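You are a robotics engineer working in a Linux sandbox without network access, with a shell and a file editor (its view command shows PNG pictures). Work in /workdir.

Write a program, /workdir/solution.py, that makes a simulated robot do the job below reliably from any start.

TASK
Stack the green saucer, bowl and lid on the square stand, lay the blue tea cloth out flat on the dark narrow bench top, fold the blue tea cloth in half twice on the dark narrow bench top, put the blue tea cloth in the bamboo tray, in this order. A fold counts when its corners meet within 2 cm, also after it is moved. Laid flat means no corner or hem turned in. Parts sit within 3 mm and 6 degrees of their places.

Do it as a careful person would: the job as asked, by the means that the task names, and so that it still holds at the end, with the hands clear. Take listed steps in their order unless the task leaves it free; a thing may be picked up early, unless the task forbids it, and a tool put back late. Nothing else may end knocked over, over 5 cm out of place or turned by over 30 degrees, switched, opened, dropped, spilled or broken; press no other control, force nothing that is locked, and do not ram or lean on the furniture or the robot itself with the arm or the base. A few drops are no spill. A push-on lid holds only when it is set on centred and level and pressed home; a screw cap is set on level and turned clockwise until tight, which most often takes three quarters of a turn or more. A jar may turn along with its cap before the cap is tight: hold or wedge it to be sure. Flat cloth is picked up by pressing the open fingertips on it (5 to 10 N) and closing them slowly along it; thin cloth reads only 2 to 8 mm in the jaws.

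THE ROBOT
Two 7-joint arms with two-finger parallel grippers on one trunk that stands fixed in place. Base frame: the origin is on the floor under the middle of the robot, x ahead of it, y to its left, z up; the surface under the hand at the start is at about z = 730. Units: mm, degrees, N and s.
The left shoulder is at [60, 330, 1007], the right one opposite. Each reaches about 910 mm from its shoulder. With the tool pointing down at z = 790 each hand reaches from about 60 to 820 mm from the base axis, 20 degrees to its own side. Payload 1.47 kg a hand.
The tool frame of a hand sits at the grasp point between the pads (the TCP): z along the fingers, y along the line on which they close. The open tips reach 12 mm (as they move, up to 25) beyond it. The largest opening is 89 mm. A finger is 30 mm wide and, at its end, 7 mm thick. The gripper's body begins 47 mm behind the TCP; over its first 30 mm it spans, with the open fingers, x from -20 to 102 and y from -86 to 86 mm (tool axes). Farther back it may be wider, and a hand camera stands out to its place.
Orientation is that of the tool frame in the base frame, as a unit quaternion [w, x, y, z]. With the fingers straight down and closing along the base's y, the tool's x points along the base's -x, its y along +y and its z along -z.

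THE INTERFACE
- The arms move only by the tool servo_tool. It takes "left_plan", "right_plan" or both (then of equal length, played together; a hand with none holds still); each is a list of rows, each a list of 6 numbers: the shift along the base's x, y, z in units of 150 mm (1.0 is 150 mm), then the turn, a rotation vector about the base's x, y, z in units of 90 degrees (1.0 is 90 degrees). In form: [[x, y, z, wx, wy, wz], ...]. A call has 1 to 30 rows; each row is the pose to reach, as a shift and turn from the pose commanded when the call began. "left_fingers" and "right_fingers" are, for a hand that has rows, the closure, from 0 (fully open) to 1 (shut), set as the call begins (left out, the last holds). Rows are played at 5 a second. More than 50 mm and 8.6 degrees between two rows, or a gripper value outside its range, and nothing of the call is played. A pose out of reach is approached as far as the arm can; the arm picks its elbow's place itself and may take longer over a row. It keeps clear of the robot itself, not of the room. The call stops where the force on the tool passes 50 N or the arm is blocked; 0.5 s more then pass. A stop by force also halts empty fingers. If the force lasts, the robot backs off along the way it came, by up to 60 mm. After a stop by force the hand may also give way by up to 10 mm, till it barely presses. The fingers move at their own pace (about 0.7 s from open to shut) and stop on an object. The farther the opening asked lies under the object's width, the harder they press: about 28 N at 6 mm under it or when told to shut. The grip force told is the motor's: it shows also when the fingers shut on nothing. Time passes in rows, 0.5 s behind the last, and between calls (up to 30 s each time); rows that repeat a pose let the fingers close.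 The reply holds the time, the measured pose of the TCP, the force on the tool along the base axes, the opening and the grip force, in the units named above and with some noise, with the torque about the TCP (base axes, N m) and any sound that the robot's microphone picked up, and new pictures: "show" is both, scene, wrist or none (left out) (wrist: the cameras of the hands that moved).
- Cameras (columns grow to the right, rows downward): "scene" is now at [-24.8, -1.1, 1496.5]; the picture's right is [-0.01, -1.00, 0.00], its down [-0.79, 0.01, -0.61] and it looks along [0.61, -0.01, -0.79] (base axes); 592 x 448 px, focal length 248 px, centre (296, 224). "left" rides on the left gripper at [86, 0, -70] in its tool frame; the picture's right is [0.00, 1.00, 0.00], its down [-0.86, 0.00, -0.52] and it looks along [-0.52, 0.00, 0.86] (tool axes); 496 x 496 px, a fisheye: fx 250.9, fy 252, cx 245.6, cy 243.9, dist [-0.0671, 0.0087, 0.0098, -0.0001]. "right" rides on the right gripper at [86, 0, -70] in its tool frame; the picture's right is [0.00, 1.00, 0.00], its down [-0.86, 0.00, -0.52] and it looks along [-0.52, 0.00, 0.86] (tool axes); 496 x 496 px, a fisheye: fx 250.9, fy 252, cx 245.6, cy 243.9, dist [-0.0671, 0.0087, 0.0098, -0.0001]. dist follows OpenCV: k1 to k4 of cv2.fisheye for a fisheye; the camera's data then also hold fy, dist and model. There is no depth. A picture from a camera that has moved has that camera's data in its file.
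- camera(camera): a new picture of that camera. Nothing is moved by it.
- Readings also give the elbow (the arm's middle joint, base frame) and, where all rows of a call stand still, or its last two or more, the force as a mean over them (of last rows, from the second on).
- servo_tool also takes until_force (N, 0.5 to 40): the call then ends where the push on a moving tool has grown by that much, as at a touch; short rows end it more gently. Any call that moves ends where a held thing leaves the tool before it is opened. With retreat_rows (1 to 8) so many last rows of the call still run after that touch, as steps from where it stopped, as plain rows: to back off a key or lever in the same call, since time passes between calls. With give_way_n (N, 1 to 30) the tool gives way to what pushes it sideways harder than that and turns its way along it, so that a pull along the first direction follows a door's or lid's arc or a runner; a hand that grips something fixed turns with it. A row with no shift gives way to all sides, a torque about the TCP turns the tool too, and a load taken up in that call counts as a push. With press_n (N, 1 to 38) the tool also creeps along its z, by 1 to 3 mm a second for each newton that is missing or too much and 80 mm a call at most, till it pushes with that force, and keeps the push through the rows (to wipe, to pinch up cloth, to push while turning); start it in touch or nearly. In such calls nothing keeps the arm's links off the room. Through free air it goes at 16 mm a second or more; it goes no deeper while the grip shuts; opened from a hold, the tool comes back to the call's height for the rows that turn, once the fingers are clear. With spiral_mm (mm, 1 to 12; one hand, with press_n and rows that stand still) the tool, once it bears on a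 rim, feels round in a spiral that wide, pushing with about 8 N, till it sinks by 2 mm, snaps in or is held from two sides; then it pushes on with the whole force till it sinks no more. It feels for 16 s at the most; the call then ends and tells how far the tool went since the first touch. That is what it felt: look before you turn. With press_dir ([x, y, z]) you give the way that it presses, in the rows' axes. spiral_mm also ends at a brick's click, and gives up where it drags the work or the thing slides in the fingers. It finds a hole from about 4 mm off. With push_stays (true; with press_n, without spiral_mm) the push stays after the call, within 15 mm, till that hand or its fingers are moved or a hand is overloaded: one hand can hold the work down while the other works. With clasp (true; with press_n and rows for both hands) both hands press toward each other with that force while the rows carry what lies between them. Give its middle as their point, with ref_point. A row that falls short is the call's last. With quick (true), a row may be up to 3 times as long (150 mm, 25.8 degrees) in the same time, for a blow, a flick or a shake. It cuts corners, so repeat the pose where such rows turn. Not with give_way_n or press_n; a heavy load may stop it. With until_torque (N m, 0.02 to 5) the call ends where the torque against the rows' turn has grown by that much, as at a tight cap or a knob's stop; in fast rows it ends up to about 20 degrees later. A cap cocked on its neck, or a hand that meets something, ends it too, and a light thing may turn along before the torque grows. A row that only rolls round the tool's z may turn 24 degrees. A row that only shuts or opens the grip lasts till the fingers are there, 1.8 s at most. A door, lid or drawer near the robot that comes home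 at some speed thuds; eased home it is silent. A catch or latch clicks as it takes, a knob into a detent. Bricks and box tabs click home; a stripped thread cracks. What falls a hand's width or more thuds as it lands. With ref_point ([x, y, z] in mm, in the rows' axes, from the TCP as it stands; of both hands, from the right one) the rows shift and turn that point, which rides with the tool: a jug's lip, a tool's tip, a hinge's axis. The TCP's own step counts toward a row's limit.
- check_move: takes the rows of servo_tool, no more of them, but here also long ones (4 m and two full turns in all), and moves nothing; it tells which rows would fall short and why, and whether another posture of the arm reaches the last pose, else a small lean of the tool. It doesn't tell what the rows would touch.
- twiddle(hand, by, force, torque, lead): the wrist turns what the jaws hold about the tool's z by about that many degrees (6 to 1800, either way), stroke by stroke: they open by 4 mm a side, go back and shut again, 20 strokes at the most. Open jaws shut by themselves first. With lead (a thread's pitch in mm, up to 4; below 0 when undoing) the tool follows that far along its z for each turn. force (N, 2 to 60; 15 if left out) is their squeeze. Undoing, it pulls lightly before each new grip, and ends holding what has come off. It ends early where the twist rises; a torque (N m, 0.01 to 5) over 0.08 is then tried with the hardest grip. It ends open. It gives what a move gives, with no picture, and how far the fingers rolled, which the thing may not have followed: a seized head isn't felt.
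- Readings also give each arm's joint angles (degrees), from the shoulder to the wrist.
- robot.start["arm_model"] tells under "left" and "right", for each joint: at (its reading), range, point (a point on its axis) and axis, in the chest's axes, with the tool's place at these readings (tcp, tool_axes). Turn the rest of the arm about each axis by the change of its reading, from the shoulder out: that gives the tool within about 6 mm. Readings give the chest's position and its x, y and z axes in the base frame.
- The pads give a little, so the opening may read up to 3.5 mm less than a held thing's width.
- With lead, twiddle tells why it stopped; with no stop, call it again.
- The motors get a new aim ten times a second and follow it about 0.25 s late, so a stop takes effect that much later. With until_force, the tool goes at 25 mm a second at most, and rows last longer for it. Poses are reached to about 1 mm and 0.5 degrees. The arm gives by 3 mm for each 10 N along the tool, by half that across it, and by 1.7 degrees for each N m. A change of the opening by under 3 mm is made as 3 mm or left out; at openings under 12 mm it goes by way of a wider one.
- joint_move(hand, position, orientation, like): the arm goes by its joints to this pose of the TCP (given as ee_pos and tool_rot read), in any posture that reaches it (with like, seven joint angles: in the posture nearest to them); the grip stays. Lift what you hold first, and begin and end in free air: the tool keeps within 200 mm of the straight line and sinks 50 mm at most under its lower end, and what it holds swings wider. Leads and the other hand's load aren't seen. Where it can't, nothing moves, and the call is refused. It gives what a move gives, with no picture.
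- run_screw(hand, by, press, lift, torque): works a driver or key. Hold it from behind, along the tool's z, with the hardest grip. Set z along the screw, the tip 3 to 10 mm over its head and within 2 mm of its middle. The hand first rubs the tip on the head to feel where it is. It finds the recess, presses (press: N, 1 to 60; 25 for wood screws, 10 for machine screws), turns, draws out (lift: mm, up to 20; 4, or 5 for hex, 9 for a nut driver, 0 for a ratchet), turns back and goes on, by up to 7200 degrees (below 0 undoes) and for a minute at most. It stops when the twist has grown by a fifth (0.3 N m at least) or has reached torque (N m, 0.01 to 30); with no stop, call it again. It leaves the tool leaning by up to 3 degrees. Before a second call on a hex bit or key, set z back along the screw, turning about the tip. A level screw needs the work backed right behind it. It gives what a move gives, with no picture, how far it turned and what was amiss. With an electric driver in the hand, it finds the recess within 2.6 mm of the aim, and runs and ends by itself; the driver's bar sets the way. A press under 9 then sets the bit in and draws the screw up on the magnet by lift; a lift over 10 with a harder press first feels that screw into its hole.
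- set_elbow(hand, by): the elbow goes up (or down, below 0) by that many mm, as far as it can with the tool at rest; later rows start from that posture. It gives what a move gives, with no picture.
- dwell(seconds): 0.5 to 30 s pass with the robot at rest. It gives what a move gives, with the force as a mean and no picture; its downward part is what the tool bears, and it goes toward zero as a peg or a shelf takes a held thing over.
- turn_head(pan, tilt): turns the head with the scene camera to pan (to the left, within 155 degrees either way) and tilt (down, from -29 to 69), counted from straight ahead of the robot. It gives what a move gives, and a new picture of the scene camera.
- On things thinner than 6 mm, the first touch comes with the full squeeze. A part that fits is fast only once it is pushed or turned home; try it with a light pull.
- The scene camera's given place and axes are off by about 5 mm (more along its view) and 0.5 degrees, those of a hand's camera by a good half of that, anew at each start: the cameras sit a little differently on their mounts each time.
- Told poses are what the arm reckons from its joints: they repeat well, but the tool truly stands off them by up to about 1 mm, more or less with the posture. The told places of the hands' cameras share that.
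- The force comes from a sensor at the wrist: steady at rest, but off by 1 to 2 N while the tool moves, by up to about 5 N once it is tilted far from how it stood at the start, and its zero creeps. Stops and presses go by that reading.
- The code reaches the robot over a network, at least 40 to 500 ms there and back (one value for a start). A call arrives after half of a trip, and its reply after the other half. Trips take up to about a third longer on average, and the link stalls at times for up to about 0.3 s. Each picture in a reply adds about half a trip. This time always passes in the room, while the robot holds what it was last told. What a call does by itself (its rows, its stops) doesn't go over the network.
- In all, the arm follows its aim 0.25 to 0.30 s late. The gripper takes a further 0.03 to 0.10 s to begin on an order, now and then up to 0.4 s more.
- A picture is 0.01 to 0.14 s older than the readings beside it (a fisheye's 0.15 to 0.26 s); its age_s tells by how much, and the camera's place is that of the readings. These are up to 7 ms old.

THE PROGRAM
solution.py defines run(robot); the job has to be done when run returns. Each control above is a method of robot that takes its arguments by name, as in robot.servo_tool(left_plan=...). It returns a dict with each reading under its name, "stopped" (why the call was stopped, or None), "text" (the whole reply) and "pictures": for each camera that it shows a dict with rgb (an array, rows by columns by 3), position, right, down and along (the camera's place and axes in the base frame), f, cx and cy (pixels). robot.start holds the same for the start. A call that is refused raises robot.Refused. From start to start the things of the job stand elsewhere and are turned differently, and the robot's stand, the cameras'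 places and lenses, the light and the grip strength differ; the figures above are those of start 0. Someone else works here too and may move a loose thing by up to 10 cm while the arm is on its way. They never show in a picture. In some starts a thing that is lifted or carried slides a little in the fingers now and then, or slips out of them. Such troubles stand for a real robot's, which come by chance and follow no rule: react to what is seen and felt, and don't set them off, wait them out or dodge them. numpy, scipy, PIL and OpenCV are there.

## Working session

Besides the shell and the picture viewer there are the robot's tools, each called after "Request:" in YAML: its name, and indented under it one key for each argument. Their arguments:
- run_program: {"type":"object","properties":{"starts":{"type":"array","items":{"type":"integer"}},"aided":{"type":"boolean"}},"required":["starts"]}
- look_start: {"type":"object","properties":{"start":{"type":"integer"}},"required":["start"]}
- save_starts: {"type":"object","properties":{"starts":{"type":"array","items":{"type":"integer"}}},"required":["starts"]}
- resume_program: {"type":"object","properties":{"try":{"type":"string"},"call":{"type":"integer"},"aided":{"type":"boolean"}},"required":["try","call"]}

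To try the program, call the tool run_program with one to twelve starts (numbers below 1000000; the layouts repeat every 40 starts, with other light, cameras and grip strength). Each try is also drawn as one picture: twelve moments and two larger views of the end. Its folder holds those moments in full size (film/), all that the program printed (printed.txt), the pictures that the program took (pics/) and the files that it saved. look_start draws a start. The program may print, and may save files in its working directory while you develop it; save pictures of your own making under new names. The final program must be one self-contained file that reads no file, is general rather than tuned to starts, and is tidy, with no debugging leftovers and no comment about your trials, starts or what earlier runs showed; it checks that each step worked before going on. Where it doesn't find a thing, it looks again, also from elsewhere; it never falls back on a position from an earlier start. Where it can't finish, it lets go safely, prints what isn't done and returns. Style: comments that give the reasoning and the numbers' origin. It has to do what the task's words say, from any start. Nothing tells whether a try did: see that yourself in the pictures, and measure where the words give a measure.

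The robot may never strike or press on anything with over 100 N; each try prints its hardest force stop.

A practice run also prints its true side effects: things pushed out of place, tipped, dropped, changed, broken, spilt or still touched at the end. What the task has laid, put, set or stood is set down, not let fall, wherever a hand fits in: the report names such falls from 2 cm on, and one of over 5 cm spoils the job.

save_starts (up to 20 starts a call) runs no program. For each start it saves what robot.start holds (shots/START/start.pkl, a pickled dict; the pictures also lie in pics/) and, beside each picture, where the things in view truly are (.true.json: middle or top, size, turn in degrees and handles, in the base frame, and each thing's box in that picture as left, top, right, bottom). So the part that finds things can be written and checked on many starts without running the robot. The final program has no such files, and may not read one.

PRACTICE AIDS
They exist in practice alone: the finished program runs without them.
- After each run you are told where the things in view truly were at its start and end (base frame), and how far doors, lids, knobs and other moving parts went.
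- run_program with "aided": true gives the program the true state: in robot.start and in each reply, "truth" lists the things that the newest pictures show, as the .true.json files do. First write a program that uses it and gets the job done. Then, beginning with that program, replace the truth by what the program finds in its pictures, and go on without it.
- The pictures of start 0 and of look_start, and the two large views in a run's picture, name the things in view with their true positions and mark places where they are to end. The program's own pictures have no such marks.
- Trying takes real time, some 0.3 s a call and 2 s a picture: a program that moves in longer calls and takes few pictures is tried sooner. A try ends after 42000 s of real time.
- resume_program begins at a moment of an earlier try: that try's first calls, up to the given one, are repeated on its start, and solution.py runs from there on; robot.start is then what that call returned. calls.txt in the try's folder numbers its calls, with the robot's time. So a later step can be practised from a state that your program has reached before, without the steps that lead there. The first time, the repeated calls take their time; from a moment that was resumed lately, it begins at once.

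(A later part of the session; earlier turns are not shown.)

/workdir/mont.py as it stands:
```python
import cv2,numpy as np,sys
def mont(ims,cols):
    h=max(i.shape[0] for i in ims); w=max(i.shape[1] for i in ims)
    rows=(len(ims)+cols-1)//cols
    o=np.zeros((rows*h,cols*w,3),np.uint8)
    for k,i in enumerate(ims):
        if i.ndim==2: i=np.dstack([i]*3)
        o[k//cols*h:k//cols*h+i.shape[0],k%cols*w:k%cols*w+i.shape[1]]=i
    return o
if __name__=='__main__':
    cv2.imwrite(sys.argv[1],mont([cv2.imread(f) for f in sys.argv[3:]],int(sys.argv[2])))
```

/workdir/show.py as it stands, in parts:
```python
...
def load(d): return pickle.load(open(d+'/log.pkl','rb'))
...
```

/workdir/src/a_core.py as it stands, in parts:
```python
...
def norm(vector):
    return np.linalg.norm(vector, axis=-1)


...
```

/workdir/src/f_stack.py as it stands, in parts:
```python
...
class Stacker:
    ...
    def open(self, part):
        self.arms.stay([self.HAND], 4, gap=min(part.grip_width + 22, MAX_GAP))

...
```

```bash
cd /workdir && cat src/g_hands.py src/h_spread.py
```

```text
# ---------------------------------------------------------------- handling the cloth

LAYING_YAW = {"left": 90.0, "right": -270.0}    # jaws along x, and both cameras on the side away from the stack


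class Disturbed(Exception):
    """The cloth was moved, missed or lost in the middle of a step: it has to be looked at again."""


class Spoilt(Exception):
    """A fold has gone wrong: the cloth has to be laid flat again."""


def outside(points, thing, width):
    """How far the nearest of some points is outside a square thing."""
    own = (np.asarray(points)[..., :2] - thing.place[:2]) @ unit(thing.yaw + np.array([0, 90]))
    return np.abs(own).max(-1).min() - width / 2


class ClothHands:
    """What the hands can do with the cloth."""

    def __init__(self, bench):
        self.bench = bench
        self.arms = bench.arms
        self.expected = None    # about where the cloth is

    def lane(self):
        """The y range that is free between the tray and the stand."""
        def half(thing, width):
            return width / 2 * np.abs(unit(thing.yaw)).sum()
        tray, stand = self.bench.tray, self.bench.stand
        return tray.place[1] + half(tray, TRAY_WIDTH), stand.place[1] - half(stand, STAND_WIDTH)

    def room(self, hand, p, gap):
        """Like Bench.room, for fingers that go down to the bench: they also have to miss the stand and the tray."""
        bench = self.bench
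        tips = p[:2] + np.array([(x, y * (gap / 2 + 8)) for x in (-15, 15) for y in (-1, 1)]) @ axes_of(p)[:2, :2].T
        return min(bench.room(hand, p, gap), 8 + outside(tips, bench.stand, STAND_WIDTH),
                   8 + outside(tips, bench.tray, TRAY_WIDTH), 10 + tips[:, 0].min() - bench.edge)

    def aside(self, hand):
        """Take a hand out of the other's way and view."""
        here = self.arms.at[hand]
        if SIDE[hand] * here[1] < 350:
            xy = (np.clip(here[0], 380, 500), 400 * SIDE[hand])
            low, high = yaw_range(hand, xy)
            self.bench.travel(hand, pose(xy, 940, np.clip(here[3], low + 10, high - 10)), z=900)

    def see(self, hand, z=BENCH_Z + 1, height=940):
        """The cloth's whole outline, seen from above."""
        bench = self.bench
        self.aside("right" if hand == "left" else "left")
        if self.expected is None:
            self.expected = np.array([bench.wall - 200, np.mean(self.lane())])
        for _ in range(3):
            cloth = find_cloth(bench.look(hand, self.expected, height, LAYING_YAW[hand]), bench.wall, z)
            if cloth is None:
                cloth = bench.search(hand, "cloth", lambda view: find_cloth(view, bench.wall, z))
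            self.expected, height = cloth.middle, 950
            if cloth.whole:
                break
        dev_cloth(cloth)  # DEV
        return cloth

    def move(self, ways, **options):
        trouble = self.arms.move(ways, **options)
        if trouble:
            raise Disturbed(trouble)

    def follow(self, hands, stops, **options):
        """Move the hands in their planes of y through stops of (mm from the front edge, height, lean along x)."""
        at = self.arms.at
        self.move({hand: [within_reach(hand, pose((self.bench.edge + x, at[hand][1]), BENCH_Z + z, at[hand][3], (lean, 0)))
                          for x, z, lean in stops] for hand in hands}, **options)

    def touch(self, cloth, poses, opening, force):
        """Bring the fingertips down on the cloth and press. Two hands turn well apart, and then close in."""
        over = {hand: within_reach(hand, raised(p, 110)) for hand, p in poses.items()}
        wide = max(150 - norm((poses["left"] - poses["right"])[:2]) / 2, 0) if len(poses) == 2 else 0
        for hand, p in over.items():
            if self.bench.travel(hand, within_reach(hand, p + [0, SIDE[hand] * wide, 0, 0, 0, 0]), gap=opening):
                raise Disturbed("a hand did not get over the cloth")
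        self.move({hand: [over[hand], raised(p, 9 - short_by(opening))] for hand, p in poses.items()}, step=25, hold=1)
        if not cloth.shows_in(self.bench.picture(next(iter(poses)))):
            raise Disturbed("the cloth was moved")
        self.press(poses, force)

    def press(self, hands, force):
        """A light press creeps slowly, so wait till it is felt."""
        for _ in range(4):
            self.arms.stay(hands, 6, press_n=force, push_stays=True)
            if all(self.arms.push(hand) > 0.6 * force for hand in hands):
                return
        raise Disturbed("the fingers did not get down to the cloth")

    def slide(self, shifts, force, turn=0, step=9):
        """Draw the cloth over the bench under the pressing fingertips, which grip it better than the bench does."""
        self.move({hand: [self.arms.at[hand] + [*shift, 0, turn, 0, 0]] for hand, shift in shifts.items()},
                  step=step, press_n=force)
        self.withdraw(shifts)

    def pinch(self, cloth, poses, opening, force, stages, rise):
        """Gather a pleat between the fingertips, closing by stages under pressure and wholly after a little rise."""
        arms = self.arms
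        self.touch(cloth, poses, opening, force)
        for gap in stages:
            arms.stay(poses, 4, press_n=force, gap=gap)
            dev_stage(poses)  # DEV
        arms.move({hand: [raised(arms.at[hand], rise)] for hand in poses}, hold=1)
        arms.stay(poses, 5 if stages[-1] else 1, gap=0)
        for hand in poses:
            arms.sync(hand)
        dev_state('pinched')  # DEV
        self.check_held(poses)

    def holds(self, hand):
        return 0.8 < self.arms.gap(hand) < 14

    def check_held(self, hands):
        if not all(self.holds(hand) for hand in hands):
            raise Disturbed("the fingers are empty")

    def withdraw(self, hands):
        at = self.arms.at
        self.arms.move({hand: [raised(at[hand], 40), within_reach(hand, raised(at[hand], 130))] for hand in hands}, step=25)

    def let_go(self):
        """After a mishap, set down on the bench whatever is still held, and raise the hands."""
        arms, bench = self.arms, self.bench
        lifted = [hand for hand in HANDS if self.holds(hand) and arms.at[hand][2] > BENCH_Z + 30]
        for hand in HANDS:
            if hand not in lifted[:1]:
                arms.stay([hand], 3, gap=40)
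                if arms.at[hand][2] < bench.TRAVEL_Z:
                    self.withdraw([hand])
                if lifted:
                    self.aside(hand)
        for hand in lifted[:1]:
            # Held by a corner it hangs as long as its diagonal; drawn along as it is lowered, it doesn't bunch.
            lane, yaw = np.mean(self.lane()), arms.at[hand][3]
            stops = [(arms.at[hand][:2], 330), ((bench.edge + 70, lane), 330), ((bench.edge + 270, lane), 25)]
            arms.go(hand, *[within_reach(hand, pose(xy, BENCH_Z + z, yaw)) for xy, z in stops], step=25)
            arms.stay([hand], 4, gap=40)
            self.withdraw([hand])
            self.expected = np.array([bench.edge + 170, lane])


# ---------------------------------------------------------------- laying the cloth flat

class Grip(NamedTuple):
    """Where to pinch a corner, and the direction in which the hem to be held up leaves it."""
    place: np.ndarray
    hem: float


class Spreader:
    """Holds the cloth up by two neighbouring corners, draws it onto the bench over the front edge and smooths it.

    The edge straightens the hem that hangs free. If a grip was not at a real
    corner, the cloth still ends more open than it was, and the next round does better.
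    """

    ALONG = 17.0        # from the corner to the pinch along the hem: half a finger's width
    FLAP = 50.0         # from the hem to the pinch: long enough to be laid out and then pressed on
    OPENING = 36.0
    MARGIN = 12.0       # from the bench's front edge to the flat cloth
    SPAN = CLOTH - 2 * ALONG - 3

    def __init__(self, hands):
        self.hands, self.bench, self.arms = hands, hands.bench, hands.arms
        self.tried = []     # where the cloth has been pinched; if a place comes up again, that try led nowhere

    def grip_at(self, corner, side):
        hem = corner.sides[side]
        inward = hem[::-1] * ([-1, 1] if side == 0 else [1, -1])
        along = self.ALONG + 2 + self.FLAP * max(corner.sides[0] @ corner.sides[1], 0)
        return Grip(corner.place + along * hem + (self.FLAP + 2) * inward, bearing(hem))

    def pairs(self, cloth):
        """Pairs of grips, each with a measure of how likely they are neighbouring corners."""
        tips = cloth.tips()
        for a in tips:
            for b in tips:
                span, arc = norm(a.place - b.place), (b.arc - a.arc) % len(cloth.outline)
                # The stripes cross the hem between a striped and a plain corner, and run along that between like ones.
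                matching = (a.crossed == 0, b.crossed == 1) == (a.striped != b.striped,) * 2
                if 130 < span < CLOTH + 25 and arc < len(cloth.outline) / 2 + 30:
                    worth = a.likeness + b.likeness + 0.3 * matching + 0.4 * np.exp(-((arc - CLOTH) / 50) ** 2) + span / 1000
                    yield worth, (self.grip_at(a, 0), self.grip_at(b, 1))

    def options(self, hand, grip):
        """The best few ways to take a grip: their worth, the pose, and the yaw at which the hem then runs along y."""
        end = (self.bench.edge + CLOTH - self.FLAP, np.mean(self.hands.lane()) + SIDE[hand] * self.SPAN / 2)
        turn = wrap(-90 * SIDE[hand] - grip.hem)
        found = []
        for square_on in (90 * SIDE[hand] - turn, 270 * SIDE[hand] - turn):
            for skew in (0, -10, 10, -20, 20):
                p = pose(grip.place, BENCH_Z, square_on + skew)
                room = min(self.hands.room(hand, p, self.OPENING),
                           self.bench.room(hand, pose(end, BENCH_Z + 20, p[3] + turn), self.OPENING))
                found.append((min(room - 10, 0) - 3 * norm(lean_to_reach(hand, p[:2])) - abs(skew) / 4, p, p[3] + turn))
        return sorted(found, key=lambda option: -option[0])[:6]

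    def plan(self, grips):
        """The best way to take two grips: by how many mm it is too tight, its poses and its last yaws."""
        if (grips[1].place - grips[0].place)[1] > -90:
            grips = grips[::-1]     # which brings the flap to the far side, as `lay` wants it
        left, right = (self.options(hand, grip) for hand, grip in zip(HANDS, grips))
        plans = []
        for both in ((a, b) for a in left for b in right):
            worths, poses, yaws = (dict(zip(HANDS, column)) for column in zip(*both))
            # The robot blocks its arms at some 40 mm from each other.
            crowded = max(45 - apart(poses, dict.fromkeys(HANDS, self.OPENING)), 0)
            plans.append((2 * crowded - sum(worths.values()), poses, yaws))
        return min(plans, key=lambda plan: plan[0])

    def stale(self, grip):
        return sum(norm(grip.place - place) < 10 for place in self.tried)

    def middle(self):
        """The place where both hands have the most room and reach."""
        return np.array([self.bench.edge + 165, np.mean(self.hands.lane())])

    def fetch(self, cloth):
        hands, goal = self.hands, self.middle()
        inner = cloth.outline.mean(0)
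        hand = min(HANDS, key=lambda hand: norm(inner - SHOULDER[hand]))
        lean = lean_to_reach(hand, inner)
        yaw = self.bench.best_yaw(hand, lambda yaw: [pose(inner, BENCH_Z, yaw, lean)], 180 * SIDE[hand], gap=40)
        dprint('  fetch', (goal - cloth.middle).round())  # DEV
        hands.aside("right" if hand == "left" else "left")
        hands.touch(cloth, {hand: pose(inner, BENCH_Z + 8, yaw, lean)}, 40, 4)
        hands.slide({hand: goal - cloth.middle}, 4)
        hands.expected = goal

    def hold_up(self, yaws):
        """Lift the pinched corners till the cloth hangs free, swing them into line with y and stretch the hem."""
        hands, start, top = self.hands, dict(self.arms.at), BENCH_Z + CLOTH
        across, middle = (start["left"] - start["right"])[:2], (start["left"] + start["right"])[:2] / 2
        span, lane = min(norm(across), self.SPAN), np.mean(hands.lane())

        def line(share, x, z, span):
            heading = bearing(across) + share * wrap(90 - bearing(across))
            centre = np.array([x, middle[1] + share * (lane - middle[1])])
            return {hand: within_reach(hand, pose(centre + SIDE[hand] * span / 2 * unit(heading), z,
                                                  start[hand][3] + share * (yaws[hand] - start[hand][3]))) for hand in HANDS}

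        x = min(middle[0], self.bench.edge + 150)
        stops = [line(0, middle[0], BENCH_Z + 100, span), line(0, x, top - 30, span)]
        stops += [line(share, x, top, span) for share in (0.33, 0.67, 1)]
        hands.move({hand: [stop[hand] for stop in stops] for hand in HANDS}, step=25, hold=1)
        # Points that are nearer to each other than two corners come taut sooner.
        self.arms.move({hand: [p] for hand, p in line(1, x, top, self.SPAN).items()}, step=2.5, until_force=3)
        dev_state('taut')  # DEV
        hands.check_held(HANDS)

    def lay(self):
        hands, hanging = self.hands, CLOTH - self.FLAP
        hands.follow(HANDS, [(-15, hanging + 50, 0)], step=25, hold=3)
        hands.follow(HANDS, [(-15, hanging - 45, 0), (90, 115, 0), (hanging - 2, self.FLAP + 2, 0)], step=20)
        # Backing off a little as the flap comes down lays it out ahead; going on would roll it under.
        hands.follow(HANDS, [(hanging - 2, self.FLAP - 8, 0), (hanging - 22, 22, 0)], step=7, hold=1)
        self.arms.stay(HANDS, 4, gap=30)
        hands.withdraw(HANDS)
        hands.expected = np.array([self.bench.edge + 125, np.mean(hands.lane())])

    def smooth(self, cloth):
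        """Draw out the pleat that `lay` leaves, by the far hem. The rest of the cloth's weight holds against it."""
        ahead, left = unit(cloth.yaw), unit(cloth.yaw + 90)
        inward = max(self.bench.edge + self.MARGIN + 5 - cloth.corners[:, 0].min(), 0)
        poses, shifts = {}, {}
        for hand, corner, depth in zip(HANDS, cloth.corners[[2, 1]], cloth.depths):
            offsets = cloth.outline - corner
            hem = offsets[(np.abs(offsets @ left + SIDE[hand] * 24) < 10) & (offsets @ ahead > -40)]
            place = corner - SIDE[hand] * 24 * left + ((np.median(hem @ ahead) if len(hem) else 0) - 17) * ahead
            shifts[hand] = (max(FLAT - depth + 4, 0) + inward) * ahead + 1.5 * SIDE[hand] * left
            poses[hand] = pose(place, BENCH_Z, LAYING_YAW[hand] + cloth.yaw, lean_to_reach(hand, place + shifts[hand]))
        self.hands.touch(cloth, poses, 0, 3)
        self.hands.slide(shifts, 3)
        self.hands.expected = cloth.middle + np.mean(list(shifts.values()), axis=0) / 2

    def press_diagonal(self, cloth, insets):
        """Press on two opposite corners, {index: how far in}. Returns each hand's corner and the way out over it."""
        corners = dict(zip(HANDS, sorted(insets, key=lambda i: -cloth.corners[i][1])))
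        ways = {hand: unit(bearing(cloth.corners[i] - cloth.corners[i - 2])) for hand, i in corners.items()}
        self.hands.touch(cloth, {hand: pose(cloth.corners[i] - insets[i] * ways[hand], BENCH_Z, LAYING_YAW[hand],
                                            lean_to_reach(hand, cloth.corners[i])) for hand, i in corners.items()}, 0, 4)
        return corners, ways

    def square_up(self, cloth):
        """Stretch the shorter diagonal: that takes out wrinkles, and a cloth that lies skewed doesn't fold true."""
        first = np.argmin(cloth.diagonals)
        ways = self.press_diagonal(cloth, {first: 35, first + 2: 35})[1]
        # It springs back by about 3 mm at each end.
        pull = max(np.ptp(cloth.diagonals), FULL * np.sqrt(2) - 2 - cloth.diagonals[first]) / 2 + 3
        self.hands.slide({hand: pull * ways[hand] for hand in HANDS}, 4, step=1.5)

    def corner_heights(self, cloth):
        """How far the corners stand up, from their shift between two views. In one view they may well look flat."""
        bench, tips = self.bench, []
        x = np.clip(cloth.middle[0], bench.edge + 120, bench.wall - 260)
        for side in (1, -1):
            view = bench.look("left", (x + 120 * side, cloth.middle[1]), 950, LAYING_YAW["left"])
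            outline = (find_cloth(view, bench.wall) or cloth).outline
            tips.append(outline[(outline @ unit(cloth.yaw + np.arange(225, 585, 90))).argmax(0)])
        return norm(tips[0] - tips[1]) * (view.place[2] - BENCH_Z) / 240

    def stroke(self, cloth, corner):
        """Stroke a corner that stands up outward and press it down, while the other hand holds the cloth."""
        corners, ways = self.press_diagonal(cloth, {corner: 65, (corner + 2) % 4: 35})
        hand = min(corners, key=lambda hand: corners[hand] != corner)
        skimming = raised(self.arms.at[hand], 2.5)
        self.hands.move({hand: [skimming, skimming + [*(52 * ways[hand]), 0, 0, 0, 0]]}, step=6)
        self.hands.press([hand], 5)
        self.hands.withdraw(HANDS)

    def relay(self, cloth, turned):
        """Take the likeliest corners that the hands can get at, and lay the cloth anew."""
        def worth(pair):
            across = unit(bearing(pair[1][1].place - pair[1][0].place))[1]
            # The near pair would leave its flap on top. A pair that has just failed is left for a side's.
            return pair[0] - 0.6 * (across < -0.5) - 0.5 * (turned and across > 0.7) - 0.3 * min(map(self.stale, pair[1]))

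        pairs = sorted(self.pairs(cloth), key=worth, reverse=True)[:4]
        plans = [(worth(pair), *self.plan(pair[1])) for pair in pairs]
        dprint('pairs', ' '.join('%.2f/%.0f' % p[:2] for p in plans))  # DEV
        shift = self.middle() - cloth.middle
        if norm(shift) > 30 and (not pairs or plans[0][1] > 10 + self.plan(
                [Grip(grip.place + shift, grip.hem) for grip in pairs[0][1]])[0]):
            return self.fetch(cloth)
        _, tight, poses, yaws = max(plans, key=lambda plan: plan[0] - plan[1] / 30, default=(0, np.inf, 0, 0))
        if tight > 25:
            return self.shake_out(cloth)
        dprint('  take', *(p[[0, 1, 3]].round() for p in poses.values()))  # DEV
        self.tried += [p[:2] for p in poses.values()]
        self.hands.pinch(cloth, poses, self.OPENING, 7, [0], 4)
        self.hold_up(yaws)
        self.lay()

    def shake_out(self, cloth):
        """Where two hands find no hold, lift the cloth by one tip and let it down again: that shows other corners."""
        grips = [(tip.likeness, self.grip_at(tip, side)) for tip in cloth.tips() for side in (0, 1)]
        options = [(likeness + worth / 30 - 0.3 * self.stale(grip), hand, p) for likeness, grip in grips for hand in HANDS
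                   for worth, p, _ in self.options(hand, grip)[:1] if worth > -15]
        if not options:
            return self.fetch(cloth)
        _, hand, p = max(options, key=lambda option: option[0])
        self.tried.append(p[:2])
        dprint('  shake', hand, p[[0, 1, 3]].round())  # DEV
        self.hands.aside("right" if hand == "left" else "left")
        self.hands.pinch(cloth, {hand: p}, self.OPENING, 7, [0], 4)
        self.hands.move({hand: [within_reach(hand, raised(self.arms.at[hand], 100))]}, step=25)
        self.hands.let_go()

    def improve(self, cloth):
        """Do the next thing for a cloth that lies open, but for a pleat, wrinkles or a raised corner.

        Returns whether there was nothing to do."""
        if cloth.depths.min() < FLAT - 12 or cloth.corners[:, 0].min() < self.bench.edge + self.MARGIN:
            self.smooth(cloth)
        elif not cloth.is_flat() or np.ptp(cloth.diagonals) > 4.5:
            self.square_up(cloth)
        else:
            heights = self.corner_heights(cloth)
            dprint('   heights', heights.round())  # DEV
            if heights.max() < 12:
                return True
            self.stroke(cloth, heights.argmax())
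        return False

    def spread(self):
        """Returns the cloth once it is seen to lie flat and square."""
        touches = lays = 0
        for _ in range(30):
            cloth = self.hands.see("left")
            lies_open = (cloth.dent < 16 and np.abs(cloth.widths - FLAT).max() < 16 and abs(cloth.yaw) < 20
                         and cloth.depths.min() > 170)
            try:
                if lies_open and touches < 7:
                    touches += 1
                    if self.improve(cloth):
                        return cloth
                else:
                    if lays == MAXLAYS: raise Failed('dev bound')  # DEV
                    self.relay(cloth, turned=lays > 0 and cloth.dent < 30)
                    touches, lays = 0, lays + 1
            except Disturbed as trouble:
                print(f"Spreading the cloth: {trouble}; looking again.")
                dprint('  !!', trouble)  # DEV
                self.hands.let_go()
        raise Failed("the cloth could not be laid flat")
```

```bash
cd /workdir && cat src/i_fold.py src/j_job.py src/z_log.py dev/full.py; cat hv.py; cat dl.sh sm.py
```

```text
# ---------------------------------------------------------------- folding and putting away

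def pad_pose(xy, z, gap, toward, lean, yaw):
    """The pose that has the edge of the lower pad at a place and height, the fingers leaning toward a bearing."""
    reach, rise = gap / 2 * unit(lean) + short_by(gap) * unit(lean - 90)
    return pose(xy + reach * unit(toward), BENCH_Z + z + rise, toward + yaw, lean * unit(toward))


class Folder:
    """Folds the flat cloth twice and puts it in the tray.

    A pinched pleat shifts two layers against each other, so once the cloth is
    doubled, it is only slid whole or taken by its faces.
    """

    HAND = "right"      # for what one hand does: the tray is on its side
    OVERHANG = 13.0     # enough for a pad to get under; at 25 mm the end droops

    def __init__(self, hands):
        self.hands, self.bench, self.arms = hands, hands.bench, hands.arms
        self.fold_side = 180.0  # the bearing toward which the last fold faces

    def persist(self, cloth, z, act, can_act, done):
        """Act on the cloth and look at it again, till it is seen to be done."""
        for _ in range(9):
            try:
                act(cloth)
            except Disturbed as trouble:
                print(f"Folding the cloth: {trouble}; looking again.")
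                dprint('  !!', trouble)  # DEV
                self.hands.let_go()
            cloth = self.hands.see(self.HAND, BENCH_Z + z)
            if done(cloth):
                return cloth
            if not can_act(cloth):
                break
        raise Spoilt

    def first_fold(self, flat):
        return self.persist(flat, 2, self.halve, Cloth.is_flat, Cloth.is_halved)

    def second_fold(self, strip):
        return self.persist(strip, 3, self.quarter, Cloth.is_halved, Cloth.is_quartered)

    def store(self, packet):
        return self.persist(packet, 6, self.bring_to_tray, Cloth.is_quartered, self.in_tray)

    def halve(self, cloth):
        """Lift the cloth by the middles of two sides, so that its own weight brings the halves together."""
        hands = self.hands
        near_right, far_right, far_left, near_left = cloth.corners
        ends = {"left": (near_left + far_left) / 2, "right": (near_right + far_right) / 2}
        across = bearing(ends["left"] - ends["right"])
        poses = {hand: within_reach(hand, pose(end - SIDE[hand] * 20 * unit(across), BENCH_Z, LAYING_YAW[hand] + across - 90))
                 for hand, end in ends.items()}
        span, lane = norm((poses["left"] - poses["right"])[:2]), np.mean(hands.lane())
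        hands.pinch(cloth, poses, 36, 7, [0], 4)
        hands.move({hand: [raised(self.arms.at[hand], 100),
                           within_reach(hand, pose((cloth.middle[0] - 30, lane + SIDE[hand] * (span / 2 - 1)),
                                                   BENCH_Z + HALF + 30, LAYING_YAW[hand]))] for hand in HANDS}, step=20, hold=1)
        dev_state('up')  # DEV
        hands.check_held(HANDS)
        # Draw the hanging halves over the front edge, and let go with the fingers trailing so that the fold lies down.
        hands.follow(HANDS, [(-10, 165, 0)], step=20, hold=2)
        hands.follow(HANDS, [(-10, 87, 0), (50, 53, 0), (110, 30, -17), (172, 13, -35)], step=20, hold=1)
        dev_state('drawn')  # DEV
        self.arms.stay(HANDS, 3, gap=27)
        hands.follow(HANDS, [(200, 48, -35), (170, 130, 0)], step=30)
        hands.expected = np.array([self.bench.edge + 115, lane])

    def turn(self, cloth, middle, by, to, yaw):
        """Turn a folded cloth under two pressing fingertips to a multiple of 90 degrees, and bring its middle to a place."""
        lean = max((lean_to_reach(self.HAND, xy) for xy in (middle, to)), key=norm)
        self.hands.touch(cloth, {self.HAND: pose(middle, BENCH_Z + 4, yaw + cloth.yaw, lean)}, 70, 5)
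        # The cloth lags behind the fingers by about a twentieth.
        self.fold_side += by
        self.hands.slide({self.HAND: to - middle}, 5, turn=1.05 * (by - cloth.yaw))
        self.hands.expected = np.asarray(to)

    def quarter(self, strip):
        """Lay the strip along x with its near end a little over the front edge; once it lies so, fold it."""
        x = find_edge(strip.view, self.bench.edge) - self.OVERHANG + HALF
        middle = strip.corners[1:3].mean(0) - HALF * unit(strip.yaw)
        dprint('   over %.1f yaw %.1f' % (x - middle[0] + self.OVERHANG, strip.yaw))  # DEV
        right, left = self.hands.lane()
        if strip.widths.mean() > strip.depths.mean():
            self.turn(strip, strip.corners.mean(0), -90, (x, (right + left) / 2 - 10), -180)
        elif abs(middle[0] - x) > 3 or abs(strip.yaw) > 3.5:
            self.turn(strip, middle, 0, (x, np.clip(middle[1], right + 90, left - 120)), -270)
        else:
            self.fold_over(strip)

    def fold_over(self, strip):
        """Take the overhanging end by its faces, and carry it over to the other end."""
        hand, hands, arms = self.HAND, self.hands, self.arms
        far, ahead = strip.corners[1:3].mean(0), strip.yaw
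        near = far - FULL * unit(ahead)

        def at(along, z, gap, lean):
            return within_reach(hand, pad_pose(near + along * unit(ahead), z, gap, ahead, lean, -90))

        # The lean brings one pad below the bench's top while the other is still above it. Where the bench is near
        # the robot's body, there is only room to lean less and to close higher up.
        lean, closing = (np.interp(self.bench.edge, (205, 255), ends) for ends in ((14, 28), (18, 3)))
        gap, slope = 86, np.tan(np.radians(lean))
        below = max(5 - gap * unit(lean)[1], -22)
        if self.bench.travel(hand, at(-9 - 50 * slope, 60, gap, lean), z=820, gap=gap):
            raise Disturbed("the hand did not get to the front edge")
        if not strip.shows_in(self.bench.picture(hand)):
            raise Disturbed("the cloth was moved")
        arms.go(hand, at(-9, 10, gap, lean), at(-12 + (10 - below) * slope, below, gap, lean), step=8, hold=1)
        arms.go(hand, at((2 - below) * slope + 1, below, gap, lean), step=3, until_force=3)
        under = (arms.measured(hand)[:2] - at(0, 0, gap, lean)[:2]) @ unit(ahead) - 1
        depth = min(under / unit(lean)[1], 2 - below)   # the end sticks to the pad where it first meets it
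        hands.move({hand: [at(under, below, gap, lean), at(under + 2, 2, gap, lean), at(21, closing, gap, lean)]}, step=6, hold=1)
        dev_state('up%.0f' % under); self.bench.picture(hand)  # DEV
        # The jaws are quicker than the arm: closed in one go, the lower pad would push the end over.
        for gap in np.linspace(gap, 14, 6)[1:]:
            arms.go(hand, at(21, closing, gap, lean), gap=gap, hold=1)
        arms.stay([hand], 3, gap=0)
        dev_state('shut'); self.bench.picture(hand)  # DEV
        hands.check_held([hand])
        radius = HALF - depth - 4
        arc = [at(HALF - radius * unit(angle)[0], radius * unit(angle)[1], 0, 30 - angle / 4) for angle in range(30, 170, 20)]
        # The inner layer has the shorter way round the fold and ends 10 mm farther: stop short by half of that.
        hands.move({hand: arc + [at(FULL - depth - 5, 12, 0, -10)]}, step=13, hold=1)
        dev_state('over')  # DEV
        arms.stay([hand], 3, gap=40)
        hands.withdraw([hand])
        hands.expected, self.fold_side = far - HALF / 2 * unit(ahead), 180.0

    def out_of_tray(self, packet):
        """How far the packet reaches beyond the tray's inside, whose rim is 5 mm thick."""
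        tray = self.bench.tray
        return np.abs((packet.outline - tray.place[:2]) @ unit(tray.yaw + np.array([0, 90]))).max() - TRAY_WIDTH / 2 + 5

    def in_tray(self, packet):
        self.bench.locate_tray()
        dprint('   out of tray %.0f' % self.out_of_tray(packet))  # DEV
        return packet.is_quartered() and self.out_of_tray(packet) < 1

    def bring_to_tray(self, packet):
        """Turn the packet till its fold faces the tray from a hand's width off; once it lies so, trail it in."""
        tray, middle = self.bench.tray, packet.corners.mean(0)
        goal = np.array([tray.place[0], self.hands.lane()[0] + HALF / 2 + 70])
        by = wrap(270 - self.fold_side)
        if middle[1] < self.hands.lane()[0]:
            self.turn(packet, middle, 0, tray.place[:2], -270)
        elif by or abs(packet.yaw) > 10 or np.abs(middle - goal).max() > 22:
            self.turn(packet, middle, by, goal, -180 - by)
        else:
            self.trail_in(packet)

    def trail_in(self, packet):
        """Take the last fold by its two faces and trail the packet over the tray's rim."""
        hand, hands, arms, tray = self.HAND, self.hands, self.arms, self.bench.tray.place
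        near_right, far_right = packet.corners[:2]
        fold, back = (near_right + far_right) / 2, bearing(far_right - near_right) + 90

        def at(xy, z, gap, back=90, lean=35):
            return within_reach(hand, pad_pose(np.asarray(xy), z, gap, back, lean, -270))

        def beside(by, z, gap=40):
            return at(fold + by * unit(back), z, gap, back)

        if self.bench.travel(hand, beside(-12, 60), z=820, gap=40):
            raise Disturbed("the hand did not get to the fold")
        if not packet.shows_in(self.bench.picture(hand)):
            raise Disturbed("the cloth was moved")
        hands.move({hand: [beside(-12, 10)]}, step=20, hold=1)
        arms.go(hand, beside(-12, -2), step=3, until_force=2)
        floor = arms.measured(hand)[2] - beside(0, 0)[2] + 1
        # The rounded fold rides up the pad.
        hands.move({hand: [beside(-12, floor), beside(16, floor), beside(24, floor + 8)]}, step=6, hold=1)
        hands.move({hand: [beside(24, floor + 8, 0)]}, step=10, gap=0, hold=3)
        dev_state('shut')  # DEV
        hands.check_held([hand])
        rim, end = hands.lane()[0], tray[:2] - [0, 63]
        stops = [(rim + 45, 38), (rim - 30, 38), (rim - 100, 26), (end[1], 16)]
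        hands.move({hand: [at((tray[0], y), z, 0) for y, z in stops]}, step=12, hold=1)
        dev_state('in')  # DEV
        hands.move({hand: [at(end, 16, 24)]}, gap=24, hold=2)
        hands.move({hand: [at(end - [0, 25], 40, 24), at(end, 130, 24, lean=0)]}, step=15)
        hands.expected = tray[:2]


# ---------------------------------------------------------------- the job

class Job:
    """The steps in their order, and which of them are still to do."""

    STEPS = ("stack the tea set", "lay the cloth flat", "fold the cloth twice", "put the cloth in the tray")
    LANE = 298.0    # the cloth's side, and what it may lie off the middle or askew

    def __init__(self, robot):
        self.bench = Bench(robot)
        self.stacker, self.hands = Stacker(self.bench), ClothHands(self.bench)
        self.left_to_do = list(self.STEPS)
        self.stand_was = None   # where the stand has to be put back

    def stack(self):
        self.bench.survey()
        for part in PARTS:
            self.stacker.stack(part)
        self.left_to_do = list(self.STEPS[1:])

    def make_room(self):
        missing = self.LANE - np.ptp(self.hands.lane())
        if missing > 0:
            if self.stand_was is None:
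                self.stand_was = self.bench.stand.place[:2]
            self.hands.aside("right")
            self.stacker.make_room(missing + 20)

    def do_cloth(self):
        for _ in range(3):
            self.left_to_do = list(self.STEPS[1:])
            self.make_room()
            folder = Folder(self.hands)
            try:
                flat = Spreader(self.hands).spread()
                self.left_to_do.pop(0)
                packet = folder.second_fold(folder.first_fold(flat))
                self.left_to_do.pop(0)
                self.bench.locate_tray()
                folder.store(packet)
                self.left_to_do.pop(0)
                return
            except Spoilt:
                print("The folds are not neat; laying the cloth flat again.")
                dprint('  !! SPOILT'); raise Failed('dev bound')  # DEV
        raise Failed("the cloth's folds did not come out neat")

    def clear_up(self):
        """Put the stand back if it was in the way, and take the hands off the bench."""
        self.bench.park("right")
        if self.stand_was is not None:
            self.stacker.locate_stand()
            if not self.stacker.push_stand(self.stand_was):
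                self.left_to_do.append("put the stand back")
        self.bench.park("left")


def run(robot):
    job = Job(robot)
    try:
        job.stack()
        job.do_cloth()
        job.clear_up()
    except (Failed, robot.Refused) as trouble:
        print(f"Stopping: {trouble}.")
        job.hands.let_go()
    print("Not done: " + "; ".join(job.left_to_do) + "." if job.left_to_do else "The job is done.")


# ================= development only =================
import pickle, time as _time
LOG = []
def truth(rep):
    t = rep.get('truth') or []
    if isinstance(t, dict): t = t.get('things', t)
    return {x['name']: x for x in t}
TRUE = {}
class Spy:
    def __init__(s, robot):
        s._r = robot; s.start = robot.start; s.Refused = robot.Refused; s.n = 0; s.state = dict(robot.start)
        TRUE.update(truth(robot.start))
    def __getattr__(s, name):
        f = getattr(s._r, name)
        def g(**kw):
            if BEN[0] is not None: STATES[s.n]=snapshot(BEN[0])
            rep = f(**kw); s.n += 1
            s.state.update({k: v for k, v in rep.items() if k != 'pictures'})
            TRUE.update(truth(rep))
            bad = [l for l in rep.get('text', '').split('\n') if 'out of reach' in l]
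            if name != 'check_move' and (rep.get('stopped') or bad) and 'as was asked' not in str(rep.get('stopped')): dprint('   [%d] %s' % (s.n, str(rep.get('stopped') or bad[0])[:170]))
            if rep.get('pictures'):
                LOG.append(dict(n=s.n, tag=TAG[0], pictures=rep['pictures'], truth=truth(rep), state={k: v for k, v in s.state.items() if k.startswith(('left_', 'right_', 'clock'))}))
            return rep
        return g
TAG = ['']
BEN=[None]; STATES={}
def snapshot(B):
    return dict(wall=B.wall,offset={h:list(v) for h,v in B.offset.items()},stand=B.stand and [list(B.stand.place),B.stand.yaw],tray=B.tray and [list(B.tray.place),B.tray.yaw],at={h:list(v) for h,v in B.arms.at.items()})
def save_log():
    if BEN[0] is not None: STATES[SPY[0].n]=snapshot(BEN[0])
    pickle.dump(LOG, open('log.pkl', 'wb')); pickle.dump(STATES, open('states.pkl','wb'))
NAME={'green saucer':'green saucer','bowl':'brewing bowl','lid':'brewing bowl lid'}
def _tr(part):
    t=TRUE.get(NAME[part.name]); return t and np.array(t['centre'],float)-[0,0,part.height/2]
def dev_pick(part,seen,support):
    t=_tr(part)
    if t is not None and (support<.6 or norm(seen-t)>2.5): dprint('   hover err',np.round(seen-t,1),'%.2f'%support)
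_ST=[0]
def dev_stand(place,support):
    t=TRUE.get('square brewing stand')
    if t: _ST[0]=place[:2]-t['centre'][:2]
    if support<.35 or norm(np.atleast_1d(_ST[0]))>2: dprint('   stand err',np.round(_ST[0],1),'%.2f'%support)
def dev_hand(part,foot,tilt,support,yaw,slid):
    t=_tr(part); o=''
    if t is not None:
        e=foot-t; e[:2]-=_ST[0]; o='rel err along %.1f across %.1f z %.1f'%(e[:2]@unit(yaw),e[:2]@unit(yaw+90),e[2])
    dprint('   HAND',part.name,o,'tilt %.1f %.2f'%(tilt,support),'slid',np.round(slid,1))

_DF=[None]
def dprint(*a):
    if _DF[0] is None: _DF[0]=open('dev.txt','w')
    print(*a,file=_DF[0],flush=True)
np.set_printoptions(precision=1,suppress=True,linewidth=200)
SPY=[None]
def tc(): return TRUE.get('blue tea cloth')
def dev_state(tag,extra=''):
    s=SPY[0].state; c=tc(); o=''
    if c:
        C=np.array(c['own_corners']); o=' '.join('%.0f,%.0f,%.0f'%(p[0],p[1],p[2]-730) for p in C)+' top%.0f op%.2f'%(c['top_z']-730,c['lies_open'])
        D=sorted(norm(C[i]-C[j]) for i in range(4) for j in range(i))
        if D[0]>150: o+=' L '+' '.join('%.0f'%v for v in norm(C-np.roll(C,-1,0)))+' D %.0f %.0f'%(norm(C[0]-C[2]),norm(C[1]-C[3]))
        if D[1]<60: o+=' PAIRS %.0f %.0f'%(D[0],D[1]) if D[5]>100 else ' SPREAD %.1f'%D[5]
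    dprint(' #%d %-7s gap %.1f %.1f |'%(SPY[0].n,tag,s['left_finger_gap'],s['right_finger_gap']),o,extra)
def dev_cloth(cloth):
    LOG[-1]['offset']=cloth.view.place-np.array(cloth.view.picture['position']); LOG[-1]['see']=cloth.z
    dev_state('see'+('' if cloth.whole else '-cut'),'| d %.0f %.0f w %.0f %.0f dent %.1f'%(*cloth.depths,*cloth.widths,cloth.dent))
def quick_survey(robot):
    robot=Spy(robot); SPY[0]=robot
    B=Bench(robot); TAG[0]='survey'; BEN[0]=B
    B.search_part=lambda p: None
    if STATE:
        robot.n=STATE['n']; B.wall=STATE['wall']; B.offset={h:np.array(v) for h,v in STATE['offset'].items()}
        B.stand,B.tray=(Square(np.array(STATE[k][0]),STATE[k][1]) for k in('stand','tray')); B.arms.at={h:np.array(v) for h,v in STATE['at'].items()}
    else: B.survey()
    B.parts={p:B.stand.place+[0,0,p.seat] for p in PARTS}
    dprint('edge %.0f'%B.edge,'offset',B.offset,'calls',robot.n); TAG[0]='cloth'
    return robot,B

STAGES=[False]
def dev_stage(hands):
    if STAGES[0]: dev_state('stage',' '.join('F%.0f'%SPY[0].state[h+'_contact_force'][2] for h in hands))
def dev_stack():
    try: return 'stack '+' '.join('%.1f/%s'%(norm(np.subtract(TRUE[n]['centre'],TRUE['square brewing stand']['centre'])[:2]),TRUE[n]['tilt']) for n in NAME.values())
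    except KeyError: return ''
MAXLAYS=5
_run=run
def run(robot):
    t0=_time.time()
    robot=Spy(robot); SPY[0]=robot
    J0=Job.stack
    def stack(self):
        B=BEN[0]=self.bench
        if STATE:
            robot.n=STATE['n']; B.wall=STATE['wall']; B.offset={h:np.array(v) for h,v in STATE['offset'].items()}
            B.stand,B.tray=(Square(np.array(STATE[k][0]),STATE[k][1]) for k in('stand','tray')); B.arms.at={h:np.array(v) for h,v in STATE['at'].items()}
            B.parts={p:B.stand.place+[0,0,p.seat] for p in PARTS}; self.stacker.stacked=list(PARTS)
        else: J0(self)
        dprint('STACKED #%d edge %.0f lane %.0f %.0f'%(robot.n,B.edge,*self.hands.lane()), dev_stack())
    Job.stack=stack
    try: _run(robot)
    finally:
        dev_state('END',dev_stack()+' real %.0f'%(_time.time()-t0)); save_log()
# hv.py cols size run:call ... : raw close crops of cloth looks (call 0 = first look), true corners marked
import sys,pickle,cv2,numpy as np,glob
from mont import mont
exec(''.join(open(f).read() for f in sorted(glob.glob('src/[a-d]_*.py'))))
cols,size=map(int,sys.argv[1:3]); ims=[]
for a in sys.argv[3:]:
    r,s,*ns=a.split(':'); L=[l for l in pickle.load(open('runs/%s_start%s/log.pkl'%(r,s),'rb')) if 'see' in l]
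    for l in ([L[int(n)] for n in ns] if ns else L):
        v=View(next(iter(l['pictures'].values()))); v.place=v.place+l['offset']
        t=l['truth'].get('blue tea cloth'); cl=find_cloth(v,l['truth']['dark narrow bench top']['top'][0]+222 if 'dark narrow bench top' in l['truth'] else v.place[0]+250)
        c=cl.middle; half=170; g=at_height(grid(c,half,2*half/size),731)[::-1,::-1]
        im=np.stack([v.sample(v.rgb[...,k],g) for k in(2,1,0)],-1).clip(0,255).astype(np.uint8).copy()
        px=lambda p:tuple(int(x) for x in ((c[1]+half-p[1])*size/2/half,(c[0]+half-p[0])*size/2/half))
        if t:
            for i,p in enumerate(np.array(t['own_corners'],float)):
                q=v.place+(p-v.place)*(731-v.place[2])/(p[2]-v.place[2]); cv2.circle(im,px(q),3,(0,0,255),-1); cv2.putText(im,'%d'%i+('^%d'%(p[2]-730) if p[2]>738 else ''),px(q),0,.4,(0,255,255),1)
        for tip in cl.tips(): cv2.circle(im,px(tip.place),int(3+8*tip.likeness),(0,255,0) if tip.likeness>.6 else (255,255,0),1)
        cv2.putText(im,'%s:%s #%d'%(r,s,l['n']),(3,13),0,.45,(255,255,255),1); ims.append(cv2.resize(im,(size,size)))
cv2.imwrite('v/a.png',mont(ims,cols))
#!/bin/bash
# dev.txt of the newest N runs, from the stack on
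for d in $(ls -d runs/*_start* | sort -V | tail -${1:-1}); do echo "== $d"; sed -n '/^STACKED/,$p' $d/dev.txt | head -${2:-45} | cut -c1-190; done
# sm.py [run number]: one line a try
import sys,glob,re
n=sys.argv[1] if len(sys.argv)>1 else sorted(glob.glob('runs/*_start*'))[-1][5:8]
for d in sorted(glob.glob('runs/%s_start*'%n),key=lambda d:int(d.split('start')[1])):
    o=[]; last=''
    try: lines=open(d+'/dev.txt').read().split('\n')
    except FileNotFoundError: print(d,'no log'); continue
    on=False
    for l in lines:
        if l.startswith('STACKED'): on=True; m=re.search(r'#(\d+) edge (\d+) lane (\S+) (\S+)',l); o.append('#%s e%s w%d'%(m[1],m[2],float(m[4])-float(m[3])))
        if not on: continue
        m=re.match(r' #(\d+) (\S+) +gap (\S+) (\S+)',l)
        if m:
            q=re.search(r'(PAIRS \d+ \d+|SPREAD \d+)',l); op=re.search(r'top(\d+) op([\d.]+)',l)
            if m[2].startswith('see'): o.append(q[1].replace('PAIRS ','P').replace('SPREAD ','S').replace(' ','/') if q else op[2][1:] if op and op[2][0]=='0' else '1.' if op else 'see')
            elif m[2]=='shut': o.append('g'+m[4])
            elif m[2]=='END': o.append('END#%s %s'%(m[1],l.split('stack')[-1] if 'stack' in l else l.split()[-1]))
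        elif l.startswith('  take'): o.append('LAY')
        elif l.startswith('  fetch'): o.append('fetch')
        elif l.startswith('  shake'): o.append('shake')
        elif l.startswith('   pushed'): o.append(l.strip())
        elif l.startswith('   heights'): o.append('h%d'%max(map(float,re.findall(r'[\d.]+',l))))
        elif l.startswith('  !!'): o.append('<'+l[5:30]+'>')
    print(d[5:].replace('_start',':'),' '.join(o),'|',open(d+'/printed.txt').read().strip().split('\n')[-1][:40])
```

```bash
cd /workdir && cat > t18.py <<'E'
import json,glob,numpy as np
np.set_printoptions(precision=0,suppress=True,linewidth=200)
for s in range(40):
    f=glob.glob('shots/%d/pics/*scene.true.json'%s)[0]
    t=json.load(open(f)); t=t.get('things',t) if isinstance(t,dict) else t
    T={x['name']:x for x in t}
    c=T['blue tea cloth']; C=np.array(c['own_corners'],float); b=T['dark narrow bench top']
    e=b['top'][0]-222 if 'top' in b else 0
    m=np.array(c.get('centre',c.get('top')))
    print(s,'e%d'%e,'mid',m[:2]-[e,0],' '.join('(%d,%d,%d)'%(p[0]-m[0],p[1]-m[1],p[2]-730) for p in C),'23:%d 01:%d'%(np.linalg.norm(C[2]-C[3]),np.linalg.norm(C[0]-C[1])), 'op',c['lies_open'],'top',c['top_z']-730)
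print(c)
E
python3 t18.py
```

```text
0 e402 mid [289.  57.] (-19,-48,1) (-17,57,1) (64,90,1) (8,-134,1) 23:230 01:105 op 0.33 top 53.0
1 e202 mid [204.  15.] (-12,-45,1) (-26,52,2) (77,85,1) (18,-135,1) 23:227 01:98 op 0.35 top 58.0
2 e402 mid [320.  45.] (-12,-42,1) (-31,75,2) (111,44,1) (32,-104,1) 23:167 01:118 op 0.29 top 53.0
3 e202 mid [308.  43.] (-14,-58,1) (-22,56,1) (55,90,1) (26,-128,1) 23:219 01:114 op 0.32 top 62.0
4 e302 mid [248.  13.] (-28,-55,1) (-44,63,2) (101,67,1) (-5,-123,1) 23:217 01:119 op 0.32 top 52.0
5 e302 mid [245.  -3.] (-21,-43,3) (-34,77,1) (67,94,1) (21,-132,1) 23:230 01:120 op 0.35 top 60.0
6 e402 mid [247.  62.] (-35,-40,1) (-40,77,1) (-13,44,43) (30,-98,1) 23:154 01:117 op 0.25 top 66.0
7 e302 mid [302.  49.] (-15,-47,1) (-9,66,1) (3,22,43) (15,-119,1) 23:147 01:113 op 0.24 top 54.0
8 e302 mid [233. -15.] (-17,-49,5) (-33,68,2) (4,45,51) (24,-104,1) 23:158 01:118 op 0.24 top 58.0
9 e402 mid [273.   5.] (-5,-46,1) (-9,57,1) (71,89,1) (18,-128,1) 23:223 01:103 op 0.31 top 58.0
10 e302 mid [202.   3.] (17,-29,1) (-36,55,1) (70,91,1) (57,-116,1) 23:207 01:99 op 0.32 top 52.0
11 e402 mid [313. -17.] (3,-48,1) (-24,62,1) (69,83,1) (30,-125,1) 23:211 01:113 op 0.3 top 56.0
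12 e402 mid [232.  11.] (-43,-52,1) (-31,64,1) (64,-25,30) (21,-132,1) 23:118 01:116 op 0.31 top 57.0
13 e402 mid [321.  99.] (-20,-51,6) (-33,67,2) (83,79,1) (25,-107,1) 23:194 01:118 op 0.31 top 60.0
14 e202 mid [290.  17.] (-27,-65,1) (-39,63,2) (77,93,7) (5,-127,1) 23:231 01:128 op 0.34 top 53.0
15 e402 mid [235.  70.] (6,-44,1) (-22,62,1) (37,97,1) (44,-129,1) 23:226 01:109 op 0.32 top 55.0
16 e302 mid [259.  37.] (6,-48,1) (-22,51,0) (85,79,1) (30,-115,1) 23:201 01:102 op 0.31 top 56.0
17 e302 mid [240.   0.] (7,-44,1) (-30,57,1) (31,97,1) (56,-124,1) 23:222 01:107 op 0.32 top 55.0
18 e402 mid [259.  57.] (-37,-44,1) (-20,66,1) (95,68,1) (6,-125,1) 23:212 01:111 op 0.32 top 54.0
19 e352 mid [264.  57.] (-15,-50,1) (-26,60,1) (105,62,1) (-11,-124,1) 23:219 01:110 op 0.33 top 55.0
20 e352 mid [196.  33.] (-1,-46,1) (-22,55,1) (47,99,1) (44,-130,1) 23:229 01:103 op 0.34 top 57.0
21 e302 mid [305.   5.] (-1,-55,1) (-18,52,1) (59,90,1) (38,-118,1) 23:209 01:108 op 0.3 top 54.0
22 e302 mid [246.  68.] (7,-46,1) (-21,57,0) (79,78,1) (24,-115,1) 23:200 01:106 op 0.3 top 55.0
23 e302 mid [257.  63.] (2,-38,1) (-11,56,1) (68,86,1) (10,-137,1) 23:230 01:94 op 0.34 top 55.0
24 e302 mid [282. 110.] (-25,-54,4) (-24,72,1) (68,92,3) (20,-127,1) 23:224 01:126 op 0.32 top 54.0
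25 e352 mid [223.  66.] (-34,-56,1) (-38,55,1) (72,92,1) (29,-131,1) 23:227 01:111 op 0.35 top 58.0
26 e302 mid [306.  -6.] (9,-35,1) (-20,50,1) (42,96,1) (52,-131,1) 23:227 01:89 op 0.33 top 59.0
27 e502 mid [275.  60.] (-9,-52,1) (-35,60,1) (104,54,1) (17,-127,1) 23:200 01:114 op 0.3 top 54.0
28 e302 mid [183.  44.] (11,-43,1) (-26,50,2) (27,95,1) (62,-125,1) 23:222 01:100 op 0.32 top 57.0
29 e402 mid [229.  32.] (14,-44,1) (-36,47,2) (55,89,1) (27,-126,1) 23:216 01:103 op 0.32 top 62.0
30 e402 mid [292. 115.] (-10,-61,1) (-39,51,1) (34,102,1) (57,-126,1) 23:229 01:115 op 0.34 top 53.0
31 e402 mid [251.  19.] (-23,-58,1) (-32,64,1) (66,99,1) (44,-115,1) 23:215 01:122 op 0.34 top 60.0
32 e452 mid [289.  96.] (5,-52,1) (-45,54,1) (82,100,1) (27,-130,1) 23:236 01:117 op 0.36 top 60.0
33 e402 mid [320.  -5.] (-25,-61,3) (-27,59,1) (44,100,1) (33,-127,1) 23:227 01:120 op 0.33 top 57.0
34 e302 mid [230.  19.] (-35,-52,1) (3,61,1) (94,79,12) (-23,-127,1) 23:237 01:119 op 0.32 top 53.0
35 e252 mid [319.  38.] (2,-43,1) (-23,54,1) (53,100,1) (39,-133,1) 23:233 01:100 op 0.35 top 54.0
36 e302 mid [283.   9.] (-14,-53,1) (-53,62,2) (72,103,1) (23,-126,1) 23:234 01:121 op 0.34 top 64.0
37 e352 mid [284.  22.] (-3,-47,1) (-40,48,1) (96,74,1) (14,-126,1) 23:216 01:101 op 0.34 top 55.0
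38 e402 mid [275.   3.] (5,-54,1) (-48,59,1) (29,106,13) (68,-93,1) 23:203 01:124 op 0.29 top 55.0
39 e402 mid [228. 101.] (19,-45,1) (-34,37,1) (6,111,2) (84,-101,1) 23:225 01:97 op 0.32 top 55.0
{'name': 'blue tea cloth', 'centre': [630.0, 101.0, 746.0], 'corners': [[573.0, 64.0, 731.0], [714.0, 0.0, 731.0], [724.0, 152.0, 742.0], [636.0, 212.0, 732.0]], 'top_z': 785.0, 'own_corners': [[649.0, 56.0, 731.0], [596.0, 138.0, 731.0], [636.0, 212.0, 732.0], [714.0, 0.0, 731.0]], 'lies_open': 0.32, 'box': [265, 205, 326, 242]}
```

```bash
cd /workdir && python3 hv.py 3 420 062:6:0 062:7:0 062:8:0 062:2:0 062:1:0 062:4:0 && ls runs | wc -l && ls dev
```

```text
90
base0.py
c1.py
c2.py
c3.py
c4.py
c5.py
c6.py
c7.py
c8.py
c9.py
e1.py
e10.py
e11.py
e12.py
e13.py
e14.py
e15.py
e16.py
e17.py
e18.py
e19.py
e2.py
e3.py
e4.py
e5.py
e6.py
e7.py
e8.py
e9.py
f1.py
f10.py
f11.py
f2.py
f3.py
f4.py
f5.py
f6.py
f7.py
f8.py
f9.py
full.py
i1.py
k1.py
old_fold_pleat.py
```

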